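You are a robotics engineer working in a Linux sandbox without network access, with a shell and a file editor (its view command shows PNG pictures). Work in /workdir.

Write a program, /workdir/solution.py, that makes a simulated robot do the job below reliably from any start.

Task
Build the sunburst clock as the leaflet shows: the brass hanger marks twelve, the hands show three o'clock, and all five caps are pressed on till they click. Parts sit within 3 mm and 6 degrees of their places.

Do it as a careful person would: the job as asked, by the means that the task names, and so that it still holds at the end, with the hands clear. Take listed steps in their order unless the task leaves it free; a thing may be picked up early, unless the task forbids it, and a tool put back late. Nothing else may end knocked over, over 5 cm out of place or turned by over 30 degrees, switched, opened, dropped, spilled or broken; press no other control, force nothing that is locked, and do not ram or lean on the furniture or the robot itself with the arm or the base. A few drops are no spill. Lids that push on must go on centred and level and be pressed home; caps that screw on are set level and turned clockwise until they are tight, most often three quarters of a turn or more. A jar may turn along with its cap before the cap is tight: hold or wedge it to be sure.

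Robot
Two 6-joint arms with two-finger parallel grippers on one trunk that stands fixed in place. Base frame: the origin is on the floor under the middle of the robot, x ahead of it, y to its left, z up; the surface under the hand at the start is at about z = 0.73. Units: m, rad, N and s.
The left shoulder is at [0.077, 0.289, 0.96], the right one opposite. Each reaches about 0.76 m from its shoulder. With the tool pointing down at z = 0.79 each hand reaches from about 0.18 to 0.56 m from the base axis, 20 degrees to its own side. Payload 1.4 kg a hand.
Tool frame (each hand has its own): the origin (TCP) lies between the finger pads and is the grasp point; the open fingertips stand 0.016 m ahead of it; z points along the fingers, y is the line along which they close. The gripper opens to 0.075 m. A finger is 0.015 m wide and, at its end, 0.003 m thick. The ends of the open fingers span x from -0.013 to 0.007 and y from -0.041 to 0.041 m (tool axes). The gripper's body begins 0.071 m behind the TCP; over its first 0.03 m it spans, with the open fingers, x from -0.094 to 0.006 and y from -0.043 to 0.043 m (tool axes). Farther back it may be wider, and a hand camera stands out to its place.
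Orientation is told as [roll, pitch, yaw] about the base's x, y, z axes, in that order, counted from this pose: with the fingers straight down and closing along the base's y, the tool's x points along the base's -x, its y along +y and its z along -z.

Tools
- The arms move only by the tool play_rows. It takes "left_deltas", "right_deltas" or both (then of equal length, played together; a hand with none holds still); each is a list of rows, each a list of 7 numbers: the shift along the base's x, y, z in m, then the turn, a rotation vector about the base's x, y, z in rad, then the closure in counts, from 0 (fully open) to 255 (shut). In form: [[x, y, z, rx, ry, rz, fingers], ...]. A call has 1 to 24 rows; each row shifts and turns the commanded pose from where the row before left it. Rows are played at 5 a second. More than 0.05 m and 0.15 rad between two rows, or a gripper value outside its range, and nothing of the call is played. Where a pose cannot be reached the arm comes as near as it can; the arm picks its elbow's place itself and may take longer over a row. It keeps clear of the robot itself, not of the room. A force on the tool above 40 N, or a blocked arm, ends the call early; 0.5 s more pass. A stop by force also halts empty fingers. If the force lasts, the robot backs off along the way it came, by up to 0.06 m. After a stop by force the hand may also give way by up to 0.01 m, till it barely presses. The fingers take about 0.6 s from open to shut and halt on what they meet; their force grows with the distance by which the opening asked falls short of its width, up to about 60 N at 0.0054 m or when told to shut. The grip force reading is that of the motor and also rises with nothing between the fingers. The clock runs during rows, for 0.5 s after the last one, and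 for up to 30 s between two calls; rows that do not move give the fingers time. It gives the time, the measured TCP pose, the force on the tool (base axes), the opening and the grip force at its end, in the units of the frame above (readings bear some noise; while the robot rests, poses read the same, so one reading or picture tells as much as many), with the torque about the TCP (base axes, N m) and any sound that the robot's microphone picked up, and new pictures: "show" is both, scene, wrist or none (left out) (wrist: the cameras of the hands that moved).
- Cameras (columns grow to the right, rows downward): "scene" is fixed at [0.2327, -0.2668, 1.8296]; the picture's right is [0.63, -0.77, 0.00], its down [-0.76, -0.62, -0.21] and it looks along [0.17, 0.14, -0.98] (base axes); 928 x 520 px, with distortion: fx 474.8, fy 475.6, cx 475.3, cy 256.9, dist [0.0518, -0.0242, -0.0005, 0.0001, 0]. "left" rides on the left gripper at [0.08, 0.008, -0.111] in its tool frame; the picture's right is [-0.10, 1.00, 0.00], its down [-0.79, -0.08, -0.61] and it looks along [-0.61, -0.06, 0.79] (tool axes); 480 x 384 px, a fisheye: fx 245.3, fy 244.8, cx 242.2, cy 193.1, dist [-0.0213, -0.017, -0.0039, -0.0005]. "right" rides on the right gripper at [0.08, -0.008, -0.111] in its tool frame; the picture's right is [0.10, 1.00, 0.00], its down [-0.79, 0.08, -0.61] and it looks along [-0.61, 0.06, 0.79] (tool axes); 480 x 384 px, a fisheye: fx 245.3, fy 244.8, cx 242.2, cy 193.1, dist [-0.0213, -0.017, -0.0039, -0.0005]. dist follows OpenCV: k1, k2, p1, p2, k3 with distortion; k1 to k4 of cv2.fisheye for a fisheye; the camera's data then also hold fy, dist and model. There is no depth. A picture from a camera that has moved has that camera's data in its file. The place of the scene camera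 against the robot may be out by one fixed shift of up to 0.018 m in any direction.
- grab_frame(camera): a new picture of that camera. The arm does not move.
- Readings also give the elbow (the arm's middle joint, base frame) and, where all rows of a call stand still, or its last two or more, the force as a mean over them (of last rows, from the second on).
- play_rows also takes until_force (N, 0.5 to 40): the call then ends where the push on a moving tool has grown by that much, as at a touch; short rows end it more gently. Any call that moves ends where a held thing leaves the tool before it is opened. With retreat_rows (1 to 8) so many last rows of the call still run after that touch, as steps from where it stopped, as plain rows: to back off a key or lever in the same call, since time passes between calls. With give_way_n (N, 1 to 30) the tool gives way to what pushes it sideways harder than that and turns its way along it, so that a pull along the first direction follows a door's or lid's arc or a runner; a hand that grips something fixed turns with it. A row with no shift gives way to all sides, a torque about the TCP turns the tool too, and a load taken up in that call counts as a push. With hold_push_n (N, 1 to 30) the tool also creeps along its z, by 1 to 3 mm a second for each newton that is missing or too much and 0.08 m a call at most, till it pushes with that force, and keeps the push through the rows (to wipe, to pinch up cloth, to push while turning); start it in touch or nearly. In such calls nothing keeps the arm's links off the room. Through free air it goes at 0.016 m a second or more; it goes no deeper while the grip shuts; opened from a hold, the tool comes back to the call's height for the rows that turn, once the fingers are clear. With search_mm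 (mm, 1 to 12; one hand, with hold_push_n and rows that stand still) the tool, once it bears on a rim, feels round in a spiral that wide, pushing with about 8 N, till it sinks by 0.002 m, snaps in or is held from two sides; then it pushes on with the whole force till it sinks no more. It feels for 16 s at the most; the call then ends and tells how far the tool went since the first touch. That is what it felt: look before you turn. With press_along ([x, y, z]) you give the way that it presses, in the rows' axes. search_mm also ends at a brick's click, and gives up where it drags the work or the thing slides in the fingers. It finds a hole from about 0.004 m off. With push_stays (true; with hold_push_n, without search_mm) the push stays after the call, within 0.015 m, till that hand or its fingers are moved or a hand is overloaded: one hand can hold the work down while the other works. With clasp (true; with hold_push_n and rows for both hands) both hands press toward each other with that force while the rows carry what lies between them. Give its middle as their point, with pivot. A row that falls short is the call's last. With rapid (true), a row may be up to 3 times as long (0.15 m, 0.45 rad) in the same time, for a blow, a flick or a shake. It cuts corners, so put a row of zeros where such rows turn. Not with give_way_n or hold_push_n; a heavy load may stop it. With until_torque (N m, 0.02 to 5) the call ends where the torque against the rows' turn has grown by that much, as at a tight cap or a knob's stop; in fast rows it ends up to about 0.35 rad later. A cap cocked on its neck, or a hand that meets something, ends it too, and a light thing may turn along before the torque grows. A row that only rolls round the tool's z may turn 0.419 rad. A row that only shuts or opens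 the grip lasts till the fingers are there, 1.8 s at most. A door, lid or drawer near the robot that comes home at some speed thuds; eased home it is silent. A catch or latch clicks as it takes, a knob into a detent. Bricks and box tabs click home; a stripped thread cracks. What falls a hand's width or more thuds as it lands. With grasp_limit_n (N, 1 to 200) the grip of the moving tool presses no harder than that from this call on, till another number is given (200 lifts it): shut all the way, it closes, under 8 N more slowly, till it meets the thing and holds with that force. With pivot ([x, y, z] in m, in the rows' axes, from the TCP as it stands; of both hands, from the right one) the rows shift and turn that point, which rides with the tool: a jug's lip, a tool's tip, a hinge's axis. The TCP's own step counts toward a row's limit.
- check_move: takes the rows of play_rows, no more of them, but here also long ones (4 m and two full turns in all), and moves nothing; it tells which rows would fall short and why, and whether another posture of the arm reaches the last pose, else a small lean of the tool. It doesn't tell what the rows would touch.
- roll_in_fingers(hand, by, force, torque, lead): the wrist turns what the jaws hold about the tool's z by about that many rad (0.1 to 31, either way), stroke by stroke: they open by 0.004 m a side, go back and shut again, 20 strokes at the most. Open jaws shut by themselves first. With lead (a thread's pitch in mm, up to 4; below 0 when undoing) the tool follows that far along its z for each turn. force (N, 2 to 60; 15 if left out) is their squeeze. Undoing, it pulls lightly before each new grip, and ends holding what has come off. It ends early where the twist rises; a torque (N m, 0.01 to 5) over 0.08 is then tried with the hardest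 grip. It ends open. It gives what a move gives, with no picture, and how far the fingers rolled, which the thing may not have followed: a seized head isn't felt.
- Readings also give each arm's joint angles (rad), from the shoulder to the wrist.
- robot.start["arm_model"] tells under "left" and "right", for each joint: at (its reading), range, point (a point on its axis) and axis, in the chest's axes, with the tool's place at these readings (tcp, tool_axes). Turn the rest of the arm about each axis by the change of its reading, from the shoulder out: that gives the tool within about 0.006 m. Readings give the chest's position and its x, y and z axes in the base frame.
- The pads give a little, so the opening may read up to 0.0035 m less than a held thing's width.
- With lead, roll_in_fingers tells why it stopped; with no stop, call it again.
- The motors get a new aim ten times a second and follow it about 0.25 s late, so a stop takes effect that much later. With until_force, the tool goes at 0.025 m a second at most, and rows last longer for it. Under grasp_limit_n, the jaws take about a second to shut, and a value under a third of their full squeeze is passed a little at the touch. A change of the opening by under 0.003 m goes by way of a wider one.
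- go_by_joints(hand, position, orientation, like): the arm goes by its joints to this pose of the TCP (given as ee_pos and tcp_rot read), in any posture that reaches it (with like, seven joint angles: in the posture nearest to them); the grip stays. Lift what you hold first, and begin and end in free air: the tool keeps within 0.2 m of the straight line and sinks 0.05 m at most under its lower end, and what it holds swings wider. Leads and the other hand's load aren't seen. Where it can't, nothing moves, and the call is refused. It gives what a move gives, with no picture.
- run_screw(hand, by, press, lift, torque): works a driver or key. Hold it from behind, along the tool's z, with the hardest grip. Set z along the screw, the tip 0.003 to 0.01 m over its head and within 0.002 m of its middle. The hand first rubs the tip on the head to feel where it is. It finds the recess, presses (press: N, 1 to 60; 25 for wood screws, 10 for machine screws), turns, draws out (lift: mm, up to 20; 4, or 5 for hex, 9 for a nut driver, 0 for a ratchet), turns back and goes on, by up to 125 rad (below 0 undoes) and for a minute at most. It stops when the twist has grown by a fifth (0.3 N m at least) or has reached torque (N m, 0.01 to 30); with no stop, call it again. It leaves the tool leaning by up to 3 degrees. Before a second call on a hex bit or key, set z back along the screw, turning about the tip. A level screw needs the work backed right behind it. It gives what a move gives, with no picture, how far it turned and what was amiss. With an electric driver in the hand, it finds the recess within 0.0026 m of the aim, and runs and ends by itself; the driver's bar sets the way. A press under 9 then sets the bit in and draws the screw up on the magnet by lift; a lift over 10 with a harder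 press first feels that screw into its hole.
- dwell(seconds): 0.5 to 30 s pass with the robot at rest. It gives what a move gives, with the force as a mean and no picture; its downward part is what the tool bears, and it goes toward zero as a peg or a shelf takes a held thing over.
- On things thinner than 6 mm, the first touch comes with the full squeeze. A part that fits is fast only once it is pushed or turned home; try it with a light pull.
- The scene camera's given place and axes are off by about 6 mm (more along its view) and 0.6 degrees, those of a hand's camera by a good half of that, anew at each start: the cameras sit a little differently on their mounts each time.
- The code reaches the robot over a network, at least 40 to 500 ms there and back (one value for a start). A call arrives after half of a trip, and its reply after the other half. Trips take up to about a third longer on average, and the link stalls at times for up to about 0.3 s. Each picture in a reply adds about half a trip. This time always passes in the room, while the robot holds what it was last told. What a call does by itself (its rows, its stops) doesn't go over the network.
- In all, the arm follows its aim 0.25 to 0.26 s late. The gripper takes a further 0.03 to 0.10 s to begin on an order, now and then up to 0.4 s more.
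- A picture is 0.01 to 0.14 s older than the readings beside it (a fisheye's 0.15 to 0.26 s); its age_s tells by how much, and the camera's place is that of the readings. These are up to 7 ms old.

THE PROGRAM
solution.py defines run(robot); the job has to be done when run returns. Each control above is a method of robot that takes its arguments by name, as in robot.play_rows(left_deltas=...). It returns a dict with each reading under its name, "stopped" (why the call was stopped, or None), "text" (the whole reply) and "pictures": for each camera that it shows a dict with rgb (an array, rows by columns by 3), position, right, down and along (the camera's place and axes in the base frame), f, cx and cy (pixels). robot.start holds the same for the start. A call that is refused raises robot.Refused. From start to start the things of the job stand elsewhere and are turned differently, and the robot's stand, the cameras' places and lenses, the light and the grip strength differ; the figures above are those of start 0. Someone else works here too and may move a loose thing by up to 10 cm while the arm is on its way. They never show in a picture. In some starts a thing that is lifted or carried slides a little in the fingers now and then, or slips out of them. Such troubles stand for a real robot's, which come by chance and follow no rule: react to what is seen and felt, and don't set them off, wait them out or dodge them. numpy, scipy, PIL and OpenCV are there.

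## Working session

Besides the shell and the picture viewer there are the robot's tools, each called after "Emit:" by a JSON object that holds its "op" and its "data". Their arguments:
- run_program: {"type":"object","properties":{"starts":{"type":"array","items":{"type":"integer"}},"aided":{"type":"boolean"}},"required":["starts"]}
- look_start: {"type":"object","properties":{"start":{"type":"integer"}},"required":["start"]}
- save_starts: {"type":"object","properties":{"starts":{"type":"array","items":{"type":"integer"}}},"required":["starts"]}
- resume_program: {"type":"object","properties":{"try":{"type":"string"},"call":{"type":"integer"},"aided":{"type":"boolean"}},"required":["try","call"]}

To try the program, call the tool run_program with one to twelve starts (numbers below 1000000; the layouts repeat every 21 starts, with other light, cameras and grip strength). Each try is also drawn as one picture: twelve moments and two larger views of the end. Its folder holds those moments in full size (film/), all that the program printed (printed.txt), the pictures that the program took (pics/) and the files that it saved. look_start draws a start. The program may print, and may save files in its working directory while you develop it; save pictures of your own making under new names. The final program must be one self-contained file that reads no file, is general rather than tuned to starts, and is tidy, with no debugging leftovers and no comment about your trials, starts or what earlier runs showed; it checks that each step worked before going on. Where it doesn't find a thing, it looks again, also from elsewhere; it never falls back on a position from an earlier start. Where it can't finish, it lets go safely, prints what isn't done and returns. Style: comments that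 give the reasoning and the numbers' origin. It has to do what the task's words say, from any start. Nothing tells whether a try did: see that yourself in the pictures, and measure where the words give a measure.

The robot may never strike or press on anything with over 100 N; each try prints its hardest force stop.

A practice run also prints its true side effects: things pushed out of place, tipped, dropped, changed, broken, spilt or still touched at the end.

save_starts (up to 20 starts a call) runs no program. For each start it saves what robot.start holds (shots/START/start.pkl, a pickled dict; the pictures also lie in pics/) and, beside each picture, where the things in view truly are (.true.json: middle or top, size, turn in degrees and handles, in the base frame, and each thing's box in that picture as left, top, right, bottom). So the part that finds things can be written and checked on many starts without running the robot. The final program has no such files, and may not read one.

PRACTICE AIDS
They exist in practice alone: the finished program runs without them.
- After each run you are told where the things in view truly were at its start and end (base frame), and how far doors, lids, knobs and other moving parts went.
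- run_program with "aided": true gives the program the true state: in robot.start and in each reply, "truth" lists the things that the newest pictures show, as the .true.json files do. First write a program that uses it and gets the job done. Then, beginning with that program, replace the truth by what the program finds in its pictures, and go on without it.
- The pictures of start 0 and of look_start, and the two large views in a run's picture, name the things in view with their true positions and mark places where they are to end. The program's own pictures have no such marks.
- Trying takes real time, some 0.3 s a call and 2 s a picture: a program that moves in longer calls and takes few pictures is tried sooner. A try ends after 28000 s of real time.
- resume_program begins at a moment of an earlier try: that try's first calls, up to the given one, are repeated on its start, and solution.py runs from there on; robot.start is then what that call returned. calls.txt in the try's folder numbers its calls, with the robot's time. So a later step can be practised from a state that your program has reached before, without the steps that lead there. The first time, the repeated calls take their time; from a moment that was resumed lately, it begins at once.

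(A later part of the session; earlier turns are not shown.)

```bash
cd /workdir; grep -v "found\|match\|postures" runs/013_start3/log.txt | head -120 | cut -c1-170
```

```text
29|53 calibrated right [-0.4  1.3 -0.1  2.   0.7 -1.7] [0.8 0.7 0.6 0.8 0.7 0.7 0.7 0.  0.7 0.7 0.7 0.7 0.6]
46|88 calibrated left [-0.7 -0.3  0.4 -2.4 -1.5 -2.3] [0.6 0.6 0.6 0.7 0.6 0.6 0.6 0.5]
46|88 PICK padauk wedge [ 376.1 -401.8  746.4] right cost 0.5 direct fine lean 0.0 turn 0.0 w 43.0 57.0
50|108     look 0.66 36 [-1.7  0.2 -1.   0.1  0.3 -0.1]
50|108    seen padauk wedge 0.83 [-0.7 -6.3 -1.5 -0.4 -0.  -0.4]
50|108 PICK padauk wedge [ 375.4 -408.1  744.8] right cost 0.21 direct fine lean 0.0 turn 0.0 w 43.0 57.0
52|112     look 0.73 37 [-1.6  0.3 -0.5  0.1  0.3  0. ]
52|112    seen padauk wedge 0.83 [-0.5  1.5  0.3 -0.  -0.1  0.2]
52|112       miss [ 4.  -3.1 -3.8]
53|114       miss [ 1.3 -0.6  0.7]
54|116       miss [ 1.2 -0.1 -0.4]
55|118    gripped 42.9 [ 2.1 -1.2  1.7]
57|120     look 0.67 41 [-1.4  0.4 -0.7  0.1  0.3  0.1]
57|120     load 0.81 0.81 101 [ 1.   0.3  0.   0.2 -0.2 -0.3]
57|120 FIT padauk wedge at 3 0.18
59|125     look 0.68 341 [-2.4  3.5  0.6 -0.   0.6  0.1]
59|125     load 0.78 0.78 101 [ 1.1  0.3 -0.2  0.2 -0.2 -0.3]
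59|125       miss [ 5.6 -2.4 -2.7]
60|127       miss [ 3.5 -1.6  0.4]
61|129       miss [ 2.8 -1.2 -0.4]
62|130       miss [ 3.1 -1.2  0.1]
63|131       miss [ 1.8 -0.9 -0.6]
64|133    try [0. 0.] sunk 6.44 [  1.   -0.7 -12.9] [0.1, 0.2, 2.1]
65|135    down 0.35
69|140     look 0.65 355 [-1.8  2.5  0.  -0.1  0.5  0.1]
69|140    seat 0.64 [ 0.2  0.3  0.1  0.5 -0.1 -0.5] tint 0.91 perched 0.25 [ 1.8  2.6 16.4 -7.1 41.2 -0.1]
69|140 PICK padauk wedge [ 297.6 -223.9  740.9] right cost 0.25 direct fine lean 0.0 turn 0.0 w 43.0 57.0
72|146     look 0.6 142 [ 2.1 -1.   0.2 -0.  -0.3  0.2]
72|146    seen padauk wedge 0.72 [ 0.   1.3  1.6  1.   0.6 -0.3]
72|146       miss [-0.4  3.7 -1.8]
73|148       miss [0.3 1.1 0.5]
74|150       miss [ 1.1 -0.2  0.7]
75|151       miss [-0.4 -0.4 -1. ]
76|152       miss [0.3 0.3 0.1]
77|155    gripped 37.3 [1.7 1.2 1.3]
79|157     look 0.56 198 [ 2.1 -1.4 -0.2  0.1 -0.3 -0. ]
79|157     load 0.74 0.74 79 [ 0.1  0.3 -0.6  0.3 -0.1  0.1]
79|157 FIT padauk wedge at 9 0.31
81|164     look 0.65 393 [-2.   2.9  0.3 -0.2  0.5  0.3]
81|164     load 0.66 0.66 80 [-0.   0.4 -0.4  0.2 -0.2  0.1]
81|164       miss [ 3.2 -0.  -1.1]
82|165       miss [ 2.2 -0.3 -0.2]
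83|167       miss [-0.9 -1.4  0.5]
84|168       miss [-1.4 -1.2  0.1]
85|169       miss [-1.1 -1.2 -0.2]
86|172    try [0. 0.] sunk -0.05 [ -1.1   0.3 -19.4] [-2.5, -0.6, 4.5]
87|173       miss [-0.1 -0.4  1.3]
88|175    try [0. 0.] sunk 5.21 [  0.3   0.2 -14.1] [1.4, 1.0, 3.6]
89|177    down 9.19
93|182     look 0.69 418 [-0.9  1.3 -0.1 -0.1  0.3  0.1]
93|182    seat 0.57 [-0.3  1.4 -0.7  0.6  1.4 -0.9] tint 0.94 perched 0.52 [-0.9 -4.5 17.4  7.3  2.4 -1.5]
93|182 PICK padauk wedge [285.8 108.  737.5] right cost 0.29 direct fine lean 7.0 turn 0.0 w 43.0 57.0
96|188     look 0.86 31 [ 0.8 -0.6 -0.3 -0.1 -0.1  0.1]
96|188    seen padauk wedge 0.71 [ 0.2  0.3 -0.5  0.7  1.2 -0.1]
96|188       miss [-1.8  2.9 -4.1]
97|190       miss [0.4 1.  0.7]
98|191       miss [0.4 1.2 1.4]
99|193       miss [0.1 0.1 0.1]
100|197    gripped 0.3 [-2.  -4.6 -4.6]
100|197 TROUBLE the fingers missed the padauk wedge
103|200     look 0.82 43 [ 0.  -0.5 -0.3 -0.1  0.1  0.1]
103|200 PICK padauk wedge [ 500.5 -423.4  744.9] right cost 0.31 direct fine lean 7.0 turn 0.0 w 43.0 57.0
107|213     look 0.84 46 [-1.  -2.1  0.4 -0.5  0.2  0.1]
107|213    seen padauk wedge 0.82 [ 1.2  1.6  1.   0.  -0.5  0.1]
107|213       miss [ 2.   2.  -4.4]
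108|215       miss [ 1.  -0.1  1.6]
109|217       miss [ 1.6 -0.3 -0.4]
110|218       miss [ 1.4 -0.4  0. ]
111|222    gripped 21.9 [-1.2 -0.7  1.6]
112|224 TROUBLE the right arm stopped: stopped in row 5 (right hand): the held thing left the tool; the commanded pose is now the measured one
116|228     look 0.78 65 [-0.9 -2.5 -0.4 -0.5  0.1  0.1]
116|228 PICK padauk wedge [ 505.6 -471.9  745.7] right cost 0.32 direct fine lean 7.0 turn 0.0 w 43.0 57.0
119|233     look 0.82 53 [-0.5 -2.4 -0.1 -0.4  0.  -0. ]
119|233    seen padauk wedge 0.81 [ 0.1  0.1  0.4 -0.2  1.   0.1]
119|233       miss [ 0.9  0.3 -2.9]
120|235       miss [0.7 0.1 0.3]
121|240    gripped 0.0 [-0.1 -1.   1.1]
121|240 TROUBLE the fingers missed the padauk wedge
124|243     look 0.79 59 [-0.4 -2.1 -0.5 -0.4  0.   0. ]
124|243 PICK padauk wedge [ 505.8 -471.8  746.1] right cost 0.57 direct fine lean 7.0 turn 0.0 w 43.0 57.0
128|255     look 0.64 63 [-2.9 -0.7  0.1  0.   0.4 -0. ]
128|255    gone padauk wedge [ 505.8 -471.8  746.1]
128|255    seen padauk wedge 0.02 [-4.3 -0.1 -0.8  1.6 -1.4  3. ]
128|255 PICK padauk wedge [ 517.7 -539.5  746.5] right cost 0.73 direct fine lean 22.0 turn 0.0 w 37.0 51.0
132|267     look 0.71 39 [ 0.8 -2.2  1.2 -0.3 -0.2 -0.1]
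132|267    seen padauk wedge 0.77 [ 1.8  7.3 -0.2 -0.6  0.3 -0.1]
132|267 PICK padauk wedge [286.2 108.3 736.8] right cost 1.22 direct fine lean 22.0 turn 0.0 w 37.0 51.0
135|276     look 0.76 37 [ 0.  -0.3 -0.3 -0.1 -0.1  0.2]
135|276    seen padauk wedge 0.73 [ 1.8  1.3 -0.9 -0.1  0.8 -0.1]
135|276       miss [ 2.   3.  -3.9]
136|278       miss [-0.3  0.6  1.1]
137|279       miss [-0.4  0.2  0.8]
138|281       miss [ 0.  -0.   0.7]
139|283 TROUBLE the right arm stopped: stopped in row 1 (right hand): the held thing left the tool; the commanded pose is now the measured one
143|287     look 0.76 46 [ 0.2 -0.2 -0.1 -0.   0.   0.2]
143|287 PICK padauk wedge [288.1 109.6 735.9] right cost 1.77 direct fine lean 0.0 turn 0.0 w 43.0 57.0
146|292     look 0.84 29 [ 1.  -0.8 -0.3 -0.1 -0.   0. ]
146|292    seen padauk wedge 0.63 [-1.1  1.9  2.  -0.5  1.1  5.5]
146|292       miss [-0.8  4.4 -2.6]
147|295       miss [0.7 0.7 1.5]
148|296       miss [2.  1.9 0.8]
149|298       miss [1.2 2.6 0.6]
150|299       miss [ 0.8  1.5 -0.1]
151|300       miss [ 0.6  1.3 -0.1]
152|304    gripped 0.3 [ 0.6  1.4 -0.1]
152|304 TROUBLE the fingers missed the padauk wedge
155|308     look 0.8 40 [ 0.4 -0.8 -0.4 -0.1 -0.  -0. ]
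155|308 PICK padauk wedge [288.3 111.7 738. ] right cost 2.56 direct fine lean 28.0 turn 0.0 w 37.0 51.0
158|312     look 0.74 37 [-0.3  0.2  0.1  0.   0.   0.2]
158|312    seen padauk wedge 0.03 [ 2.6  1.1 -1.3  0.5 -2.   1.2]
158|312 PICK padauk wedge [ 519.6 -532.1  746.1] right cost 5.71   lean 22.0 turn -30.0 w 49.63 63.63
162|323     look 0.73 40 [ 1.9  0.2  1.3  0.1 -0.4 -0.2]
162|323    seen padauk wedge 0.83 [-1.   0.6  0.7 -0.   0.1 -0.1]
162|323       miss [-2.7 -2.1 -3.9]
163|325       miss [ 1.8 -1.1  1.3]
164|326       miss [ 3.  -1.2  1.5]
165|328       miss [-0.2  0.1 -7.3]
166|330       miss [-0.9  0.4 -7.1]
167|332       miss [-1.2  1.  -6.9]
168|333       miss [-1.   1.2 -6.9]
```

```bash
cd /workdir; ls; wc -l src/*.py; cat src/60_arm.py
```

```text
exp
pics
runs
shots
solution.py
src
start0
view
   86 src/10_geometry.py
   54 src/20_kinematics.py
   93 src/30_shapes.py
  114 src/35_models.py
  126 src/40_vision.py
  147 src/45_calibration.py
  299 src/50_world.py
  137 src/60_arm.py
  135 src/70_grasps.py
  523 src/80_job.py
 1714 total


# ---------------------------------------------------------------- moving an arm

FULL_WIDTH = 75 * MM
TIP = shift(MM, 0, FINGER_TIP)  # the middle of the fingertips in the tool's frame


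class Trouble(Exception):
    """A step didn't work; the job goes on from a fresh look."""


class Arm:
    """One arm. Poses are true ones, as far as the calibration knows them; `q` are joint angles as read."""

    # A joint only starts once its command leads it by this much, so every move is commanded that much further.
    STICTION = np.array([0.25, 0.8, 0.5, 0.35, 0.3, 0.4]) * DEG
    # Half the play between each motor, where the angle is read, and its link.
    BACKLASH = np.array([0.165, 0.03, 0.02, 0.04, 0.06, 0.03]) * DEG
    STIFFNESS = np.array([75, 75, 70, 12, 9, 9])  # N m / rad, from pressing on the board

    def __init__(self, robot, side):
        self.robot, self.side = robot, side
        self.chain = Chain(robot.start, side)
        self.q, self.heard = None, ""
        self.take(robot.start)
        picture = robot.start["pictures"][side]
        camera = shift(*picture["position"])
        camera[:3, :3] = Rotation.from_matrix(np.c_[picture["right"], picture["down"], picture["along"]]).as_matrix()
        self.calibration = Calibration(self.chain, inverse(self.reading) @ camera)
        self.correction = np.eye(4)  # what the last picture adds to the calibration near this place
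        self.command, self.strain, self.closure, self.white = None, np.zeros(6), 0, 1

    def take(self, reply):
        roll, pitch, yaw = reply[self.side + "_tcp_rot"]
        self.reading = shift(*reply[self.side + "_ee_pos"]) @ rz(yaw) @ ry(pitch) @ rx(roll) @ DOWN
        motors = self.chain.joints(self.reading)
        self.q = motors if self.q is None else np.clip(self.q, motors - self.BACKLASH, motors + self.BACKLASH)
        self.width = reply[self.side + "_width"]
        self.reply = reply
        self.heard += reply["text"]

    @property
    def pose(self):
        return self.correction @ self.calibration.tool(self.q)

    def joints(self, T):
        return self.calibration.joints(inverse(self.correction) @ T)

    def play(self, rows, **options):
        """Plays steps of the commanded pose with the present closure."""
        # A row may be 0.05 m and 0.15 rad long at most.
        pieces = (np.maximum(norm(rows[:, :3]) / 0.049, norm(rows[:, 3:]) / 0.149) + 1).astype(int)
        rows = np.repeat(np.c_[rows / pieces[:, None], np.full(len(rows), self.closure)], pieces, 0)
        for first in range(0, len(rows), 24):
            self.take(self.robot.play_rows(**{self.side + "_deltas": rows[first:first + 24].tolist()}, **options))
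            if self.reply["stopped"]:
                self.command, self.strain = None, np.zeros(6)
                raise Trouble(f"the {self.side} arm stopped: {self.reply['stopped']}")
            for row in rows[first:first + 24] if self.command is not None else ():
                self.command = nudge(self.command, row[:6])

    def regain_command(self):
        """After a stop the commanded pose is unknown; a move by joints to where the tool is sets it anew."""
        if self.command is None:
            here = self.reading
            turn = Rotation.from_matrix((here @ inverse(DOWN))[:3, :3]).as_euler("xyz")
            self.take(self.robot.go_by_joints(hand=self.side, position=here[:3, 3].tolist(), orientation=turn.tolist(),
                                              like=list(self.reply[self.side + "_joint angles"])))
            self.command = here

    def commands_along(self, path, speed):
        """Commanded poses that carry the joints along a dense path, easing in and out, with the lead that stiction needs."""
        poses = self.chain.pose(path)
        steps = difference(poses[1:], poses[:-1])
        # A radian counts as 0.2 m, which makes the row's two limits come at about the same speed.
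        length = np.r_[0, np.cumsum(np.maximum(norm(steps[:, :3]), 0.2 * norm(steps[:, 3:])) + 1e-9)]
        count = int(np.ceil(5 * length[-1] / speed)) + (2 if length[-1] > 4 * MM else 0)
        pace = np.minimum(np.minimum(np.arange(count) + 1, count - np.arange(count)), 3)
        places = length[-1] * np.cumsum(pace) / pace.sum()
        now, before = (np.stack([np.interp(at, length, joint) for joint in path.T], -1) for at in (places, places - 0.02))
        return self.chain.pose(now + (self.STICTION + self.BACKLASH) * np.clip((now - before) / (0.04 * DEG), -1, 1))

    def follow(self, *paths, speed=0.14):
        """Goes along joint paths, one after the other."""
        start = self.reading if self.command is None else self.command
        commands = np.concatenate([start[None]] + [self.commands_along(path, speed) for path in paths])
        self.play(np.vstack([difference(commands[1:], commands[:-1]), np.zeros(6)]))

    def line(self, start, end):
        """The joint path on which the fingertips go straight."""
        step = difference(end @ TIP, start @ TIP)
        return self.joints(np.array([nudge(start @ TIP, part * step) for part in np.linspace(0, 1, 16)]) @ inverse(TIP))

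    def move(self, target, speed=0.06, force=(0, 0, 0)):
        """Goes straight to a pose. To push with a force there, each joint is commanded on by its torque over its stiffness."""
        path = self.line(self.pose, target)
        lever = difference(self.chain.pose(path[-1] + 1e-6 * np.eye(6)) @ TIP, self.chain.pose(path[-1]) @ TIP)[:, :3] * 1e6
        before, self.strain = self.strain, lever @ force / self.STIFFNESS
        self.follow(path + np.linspace(before, self.strain, len(path)), speed=speed)

    def miss(self, target):
        return difference(target @ TIP, self.pose @ TIP)[:3]

    def settle(self, target, across, up, tries=4):
        """Steps on till the fingertips are near enough across and in height; sticking joints land 1 mm off at random."""
        for left in range(tries, -1, -1):
            miss = self.miss(target)
            trace("      miss", miss * 1e3)  #DBG
            if norm(miss[:2]) < across and abs(miss[2]) < up:
                return True
            if left:
                self.move(target, 0.03)
        return False

    def raised(self, T, z):
        """The pose T lifted to the height z, and drawn towards the shoulder as far as the arm's reach asks."""
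        inward = np.arange(0, 0.15, 0.003)[:, None] * unit(self.chain.root[:2] - T[:2, 3])
        poses = shift(*inward.T, max(z - T[2, 3], 0)) @ T
        return poses[np.argmax(np.minimum(self.chain.margin(self.joints(poses)), 0.015))]

    def open(self, width):
        closure = round(255 * (1 - min(width / FULL_WIDTH, 1)))
        if closure != self.closure:
            self.closure = closure
            self.play(np.zeros((1, 6)))

    def grip(self, force):
        self.closure = 255
        self.play(np.zeros((2, 6)), grasp_limit_n=force)

    def photograph(self):
        view = View(self.robot.grab_frame(camera=self.side)["pictures"][self.side], self.q, self.width)
        view.mask_gripper(self.calibration.mount)
        self.calibration.predict(view)
        view.white = self.white
        return view
```

```bash
cd /workdir; cat src/70_grasps.py src/35_models.py
```

```text
# ---------------------------------------------------------------- grasps

def gripper_points():
    """Points on the gripper's outside: x, y, z, the share of the opening that adds to y, and the room asked for."""
    depths = np.array([16, 12, 8, 4.4, -3, -10, -16, -23, -31, -40, -47, -54]) * MM
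    front, inner, outer = (np.interp(-depths, -FINGER[:, 0], FINGER[:, k]) for k in (1, 2, 3))
    room = np.interp(-depths, [-0.005, 0.03], [1.2 * MM, 6 * MM])
    finger = [np.c_[x, side * y, depths, np.full(12, side / 2), room] for side in (1, -1)
              for x, y in ((front, inner), (front, outer), (np.full(12, FINGER_BACK), outer), (front / 2 + 0.003, outer))]
    body = [(x, y, z, 0, 0.008) for x in np.linspace(-0.094, 0.006, 5) for y in (-0.043, 0, 0.043) for z in (-0.071, -0.11)]
    camera = [(0.083 + x, y, -0.116, 0, 0.028) for x, y in circle(0.018, 4)]
    return np.vstack(finger + [body, camera])


GRIPPER = gripper_points()


class Obstacles:
    """A map of heights, widened by 2 mm for the fingertips and by 8 mm for the rest of the gripper."""

    def __init__(self, heights):
        self.near, self.wider, self.far = (cv2.dilate(heights, disc(by * MM)) for by in (2, 4, 8))

    def room(self, tools, width, tips=None):
        """Height to spare under the gripper at each pose of the tool."""
        local = GRIPPER[:, :3] + np.multiply.outer(width, GRIPPER[:, 3])[..., None] * (0, 1, 0)
        points = apply(tools, local)
        at = cells(points)
        below = np.where(GRIPPER[:, 2] > 0, (self.near if tips is None else tips)[at], self.far[at])
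        return (points[..., 2] - below - GRIPPER[:, 4]).min(-1)


def pinch(lean, side=0.0):
    """The tool with the middle of its fingertips at the origin, closing along y and leaning towards x."""
    return rx(side) @ ry(-lean) @ DOWN @ shift(-MM, 0, -FINGER_TIP)


def tipped(in_hand):
    """A held part's orientation once the tool has gone from one end of its lean to the other, about 70 degrees."""
    leans_out = inverse(in_hand)[2, 0] < 0
    return pinch((-26 if leans_out else 45) * DEG) @ in_hand


Grasps = namedtuple("Grasps", "pose width fine cost")


def grasp_table(kind):
    """Ways to hold a part: the tool's pose in its frame, the width held, whether the part can be fitted so, a cost."""
    leans = np.array([-26, -15, -7, 0, 7, 15, 22, 28, 34, 40, 45])
    # Each way: where along the part, the fingertips' height, the turn against the part (degrees), fine, cost.
    if kind in WEDGES:
        # A fine grasp takes only the top 4.3 mm, so the wedge is on its pin before a finger meets a neighbour.
        ways = [(-7, WEDGE_THICK / MM - 4.3, 0, True, 0)]
        ways += [(x, z, turn, False, abs(x + 14) / 30 + z / 10 + (turn / 35) ** 2) for x in (-4, -14, -26) for z in (3.5, 7)
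                 for turn in (0, 15, -15, 30, -30, 42, -42, 52, -52)]
    elif kind in HANDS:
        ways = [(0, 3, turn, True, abs(turn) / 40) for turn in (0, 15, -15, 30, -30)]
    elif kind is LYING_CAP:
        ways = [(0, 2.5, turn, turn == 0, abs(turn) / 20) for turn in (0, 20, -20, 70, -70, 90)]
    else:
        ways = [(0, 2.5, 0, True, 0)]
    pad = np.array([(x, 0, z) for z in np.arange(16, -11, -1.0) for x in (7, np.interp(z, FINGER[::-1, 0] / MM, FINGER[::-1, 1] / MM))]) * MM
    rows = []
    for (x, z, turn, fine, cost), flip, lean in product(ways, [0] if kind.is_round else [0, 180], leans):
        frame = shift(x * MM) @ rz((turn + flip) * DEG)
        touching = apply(pinch(lean * DEG), pad)
        lift = z * MM - touching[:, 2].min()
        touching = touching[touching[:, 2] + lift < kind.height, 0]
        # The pads, which may lean, are set with the middle of what touches at the chosen place.
        along = (touching.min() + touching.max()) / 2 * (kind in WEDGES)
        solid = apply(inverse(frame), kind.tops[kind.tops[:, 2] > z * MM])
        across = solid[abs(solid[:, 0]) < np.ptp(touching) / 2, 1]
        width = np.ptp(across) + MM
        for side in (0,) if fine and kind in WEDGES else (0, -10, 10):
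            pose = frame @ shift(-along, (across.min() + across.max()) / 2, lift + (width / 2 + 0.002) * abs(np.sin(side * DEG))) \
                @ pinch(lean * DEG, side * DEG)
            depth = kind.height - z * MM - width * abs(np.sin(side * DEG))
            if kind is kind.upright:
                suits, price = abs(lean) < 30, (lean / 30) ** 2
            else:
                suits, price = not -25 < lean < 35 and tipped(inverse(pose))[2, :3] @ kind.crown > kind.crown[2] + 0.5, 0
            if width < FULL_WIDTH - 8 * MM and depth > 2 * MM:
                rows.append((pose, width, fine and side == 0 and suits, cost + price + abs(side) / 7))
    return Grasps(*map(np.array, zip(*rows)))


def turned(kind, pose):
    """The poses at which a part looks the same."""
    return pose @ rz(np.arange(0, 360, 15) * DEG if kind.is_round else np.zeros(1))


def effort(arm, tools, rise):
    """A cost for reaching poses of the tool and for rising from them: it grows towards the joints' limits."""
    margin = np.minimum(*(arm.chain.margin(arm.joints(shift(z=z) @ tools)) for z in (0, rise)))
    return np.where(margin > 0.02, 0.08 / (np.maximum(margin, 0) + 0.03), np.inf)


def pick_costs(arm, poses, grasps, obstacles):
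    """For each way of holding a part and each of its equal poses: the cost of picking it so, and the opening to come with."""
    tools = poses @ grasps.pose[:, None]
    cost = effort(arm, tools, 15 * MM) + grasps.cost[:, None]
    ok = np.isfinite(cost)
    tools, width = tools[ok], np.broadcast_to(grasps.width[:, None], ok.shape)[ok]
    extra, opening = np.full(len(tools), np.inf), np.zeros(cost.shape)
    closes = obstacles.room(tools, width) > 0
    # A wide opening and room beside the fingers forgive more.
    for gap, tips, price in ((3.5 * MM, obstacles.near, 1.6), (3.5 * MM, obstacles.wider, 0.8), (7 * MM, obstacles.wider, 0)):
        wide = np.minimum(width + 2 * gap, FULL_WIDTH)
        fits = closes & (obstacles.room(tools, wide, tips) > 0)
        extra[fits] = price
        opening[ok] = np.where(fits, wide, opening[ok])
    cost[ok] += extra
    return cost, opening


def place_costs(arm, poses, in_hand, width, obstacles, rise):
    """The cost of leaving a part at poses (second axis), for each way it is held (first axis)."""
    tools = poses @ inverse(in_hand)[:, None]
    cost = effort(arm, tools, rise)
    ok = np.isfinite(cost)
    width = np.broadcast_to(np.reshape(width, (-1, 1)), ok.shape)[ok]
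    cost[ok] += np.where(np.minimum(obstacles.room(tools[ok], width), obstacles.room(tools[ok], width + 8 * MM)) > 0, 0, np.inf)
    return cost


def touch_poses(arm, point):
    """Poses at which the shut fingertips touch a level surface at a point, with a cost that grows with their lean."""
    lean, roll = np.array(list(product(range(0, 60, 5), range(-90, 91, 30)))).T * DEG
    outward = point[:2] - arm.chain.root[:2]
    tools = rz(np.arctan2(outward[1], outward[0])) @ ry(-lean) @ rz(roll) @ DOWN
    tips = apply(tools, GRIPPER[GRIPPER[:, 2] == GRIPPER[:, 2].max(), :3])
    lowest = np.exp(-(tips[..., 2:] - tips[..., 2:].min(1, keepdims=True)) / (0.3 * MM))
    return shift(*(point - (tips * lowest).sum(1) / lowest.sum(1)).T) @ tools, (lean / 0.7) ** 2


# ---------------------------------------------------------------- the kit and the gripper
# Sizes were measured from pictures. Heights on the base count from the top of the board that it stands on;
# the frame of a part has its origin at the part's underside.

TABLE = 0.730
BOARD_TOP = TABLE + 9 * MM
BOARD_LOW, BOARD_HIGH = np.array([-137.7, -399.5]) * MM, np.array([160.8, 399.5]) * MM  # corners, from the base's middle
BASE_RADIUS = 111.7 * MM
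FLOOR, RIM_TOP, SHORT_PIN, TALL_PIN, ARBOR_TOP = np.array([21.0, 26.8, 27.3, 40.3, 68.4]) * MM
PIN_CIRCLE = 80 * MM
WEDGE_TIP, WEDGE_END, WEDGE_GAP, WEDGE_THICK = np.array([16.6, 99.6, 0.33, 13.05]) * MM


def rectangle(low, high):
    return np.array([low, (high[0], low[1]), high, (low[0], high[1])])


def hour_frame(hour):
    """In the base's frame x points to twelve, and the hours run clockwise."""
    return rz(-hour * np.pi / 6)


def wedge_half_width(radius):
    return radius * np.tan(np.pi / 12) - WEDGE_GAP


def wedge_shape():
    """A twelfth of the dial along x, with its origin at the pin hole."""
    arc = np.linspace(-1, 1, 9) * (np.pi / 12 - WEDGE_GAP / WEDGE_END)
    tip = wedge_half_width(WEDGE_TIP)
    outline = np.vstack([(WEDGE_TIP, -tip), WEDGE_END * np.c_[np.cos(arc), np.sin(arc)], (WEDGE_TIP, tip)])
    return prism(outline - (PIN_CIRCLE, 0), 0, WEDGE_THICK)


def hand_shape(widest, half_width, tip):
    """A clock hand along x (sizes in mm): the hub, and the blade and the tail at the hub's foot."""
    blade = prism(np.array([(10.4, -3.3), (widest, -half_width), (tip, 0), (widest, half_width), (10.4, 3.3)]) * MM, 0, 2 * MM)
    tail = prism(np.array([(-26, -6), (-10.4, -3.8), (-10.4, 3.8), (-26, 6)]) * MM, 0, 2 * MM)
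    return lathe([(11, 0), (11, 9)], 24) + bore(3.1, 9) + blade + tail


def base_shape():
    rings = lathe([(111.7, 0), (111.7, 26.8), (101.1, 26.8), (101.1, 21)], 96, 8 * MM, solid=False)
    rings = Shape(rings.edges, [np.vstack([at_height(circle(BASE_RADIUS, 24), z) for z in (0, FLOOR - MM)])])
    return rings + lathe([(14.7, 21), (14.7, 32.2)], 24, 4 * MM) + lathe([(2.7, 32.2), (2.7, 68.4)], 12, 3 * MM)


def pins_shape():
    pins = [lathe([(2.5, FLOOR / MM), (2.5, (SHORT_PIN if hour % 3 else TALL_PIN) / MM)], 10, 4 * MM, solid=False)
            .moved(hour_frame(hour) @ shift(PIN_CIRCLE)) for hour in range(12)]
    return sum(pins[1:], pins[0])


class Kind:
    """A kind of part in one posture. Its tint is that of its top against the board's, with the tint's spread:
    log red/green, log blue/green and log brightness. `upright` is the same part the right way up, and
    `crown` the direction in which that one's top points here."""

    def __init__(self, name, count, shape, tint, is_round=False, upright=None, crown=(0, 0, 1)):
        self.name, self.count, self.shape, self.tint, self.is_round = name, count, shape, tint, is_round
        self.upright, self.crown, self.postures = upright or self, np.array(crown), []
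        self.upright.postures.append(self)
        self.corners = np.vstack(shape.solids)
        self.height = self.corners[:, 2].max()
        grid = np.mgrid[-72:73:1.5, -30:31:1.5].reshape(2, -1).T * MM
        self.footprint = grid[shape.top(grid) > 0]
        self.tops = np.c_[self.footprint, shape.top(self.footprint)]
        self.middle = np.average(self.footprint, 0, self.tops[:, 2])
        self.radius = norm(self.footprint - self.middle).max()


PADAUK = Kind("padauk wedge", 4, wedge_shape() + bore(3, WEDGE_THICK / MM), ((0.70, -0.16, -0.6), (0.1, 0.06, 0.35)))
MAPLE = Kind("maple wedge", 4, wedge_shape(), ((0.115, -0.15, 0.44), (0.03, 0.03, 0.14)))
WALNUT = Kind("walnut wedge", 4, wedge_shape(), ((0.26, -0.12, -0.7), (0.05, 0.045, 0.25)))
ROSETTE = Kind("rosette", 1, lathe([(25, 1), (25, 8.2)], 48, 3 * MM) + bore(3.1, 8.2),
               ((0.45, -0.33, -0.25), (0.06, 0.06, 0.25)), is_round=True)
HOUR_HAND = Kind("hour hand", 1, hand_shape(36, 6.5, 52), ((0.06, 0.03, -0.85), (0.05, 0.06, 0.3)))
MINUTE_HAND = Kind("minute hand", 1, hand_shape(54, 4.5, 71), HOUR_HAND.tint)
CAP = Kind("cap", 5, lathe([(7.3, 0), (7.3, 8.5), (5, 10.7), (0.5, 11.8)], 20, 1.5 * MM),
           ((0.31, -0.72, -0.45), (0.09, 0.2, 0.4)), is_round=True)
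UPTURNED_CAP = Kind("upturned cap", 0, CAP.shape.moved(shift(z=CAP.height) @ ry(np.pi)) + bore(3, CAP.height / MM),
                    CAP.tint, is_round=True, upright=CAP, crown=(0, 0, -1))
LYING_CAP = Kind("lying cap", 0, CAP.shape.moved(shift(-CAP.height / 2, 0, 7.3 * MM) @ ry(np.pi / 2)),
                 CAP.tint, upright=CAP, crown=(1, 0, 0))
WEDGES, HANDS = [PADAUK, MAPLE, WALNUT], [HOUR_HAND, MINUTE_HAND]
KINDS = WEDGES + [ROSETTE] + HANDS + [CAP]
BLOCK = 7 * MM  # the hands are delivered on blocks of this height


def board_shape():
    edges = prism(rectangle(BOARD_LOW, BOARD_HIGH), TABLE - BOARD_TOP, 0, 10 * MM).edges
    return Shape(edges[edges[:, 2] > -MM], [])


# A finger in the tool's frame, in mm: z, front edge x, inner face and outer face y (from the opening's edge).
FINGER = np.array([(16, -5.2, 0.15, 2.5), (4.4, -15.8, 0.15, 4.7), (-10, -28.7, 0.9, 7.2), (-22.6, -42, 2.2, 12.2),
                   (-40, -70, 2.6, 19.6), (-54, -96, 2.4, 24), (-63, -96, 2.4, 23)]) * MM
FINGER_BACK = 7 * MM
FINGER_TIP = FINGER[0, 0]


def finger_rings(width, side):
    rings = [at_height(rectangle((front, width / 2 + inner), (FINGER_BACK, width / 2 + outer)), z)
             for z, front, inner, outer in FINGER[::-1]]
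    return np.array(rings)[:, ::side] * (1, side, 1)


def fingertips_shape(width):
    """Only the outline of the fingers' ends: against the table it is sharp in any light."""
    edges = np.vstack([loft(finger_rings(width, side), 1.5 * MM).edges for side in (1, -1)])
    edges[:, 12] = 0
    return Shape(edges[edges[:, 2] > -30 * MM], [])
```

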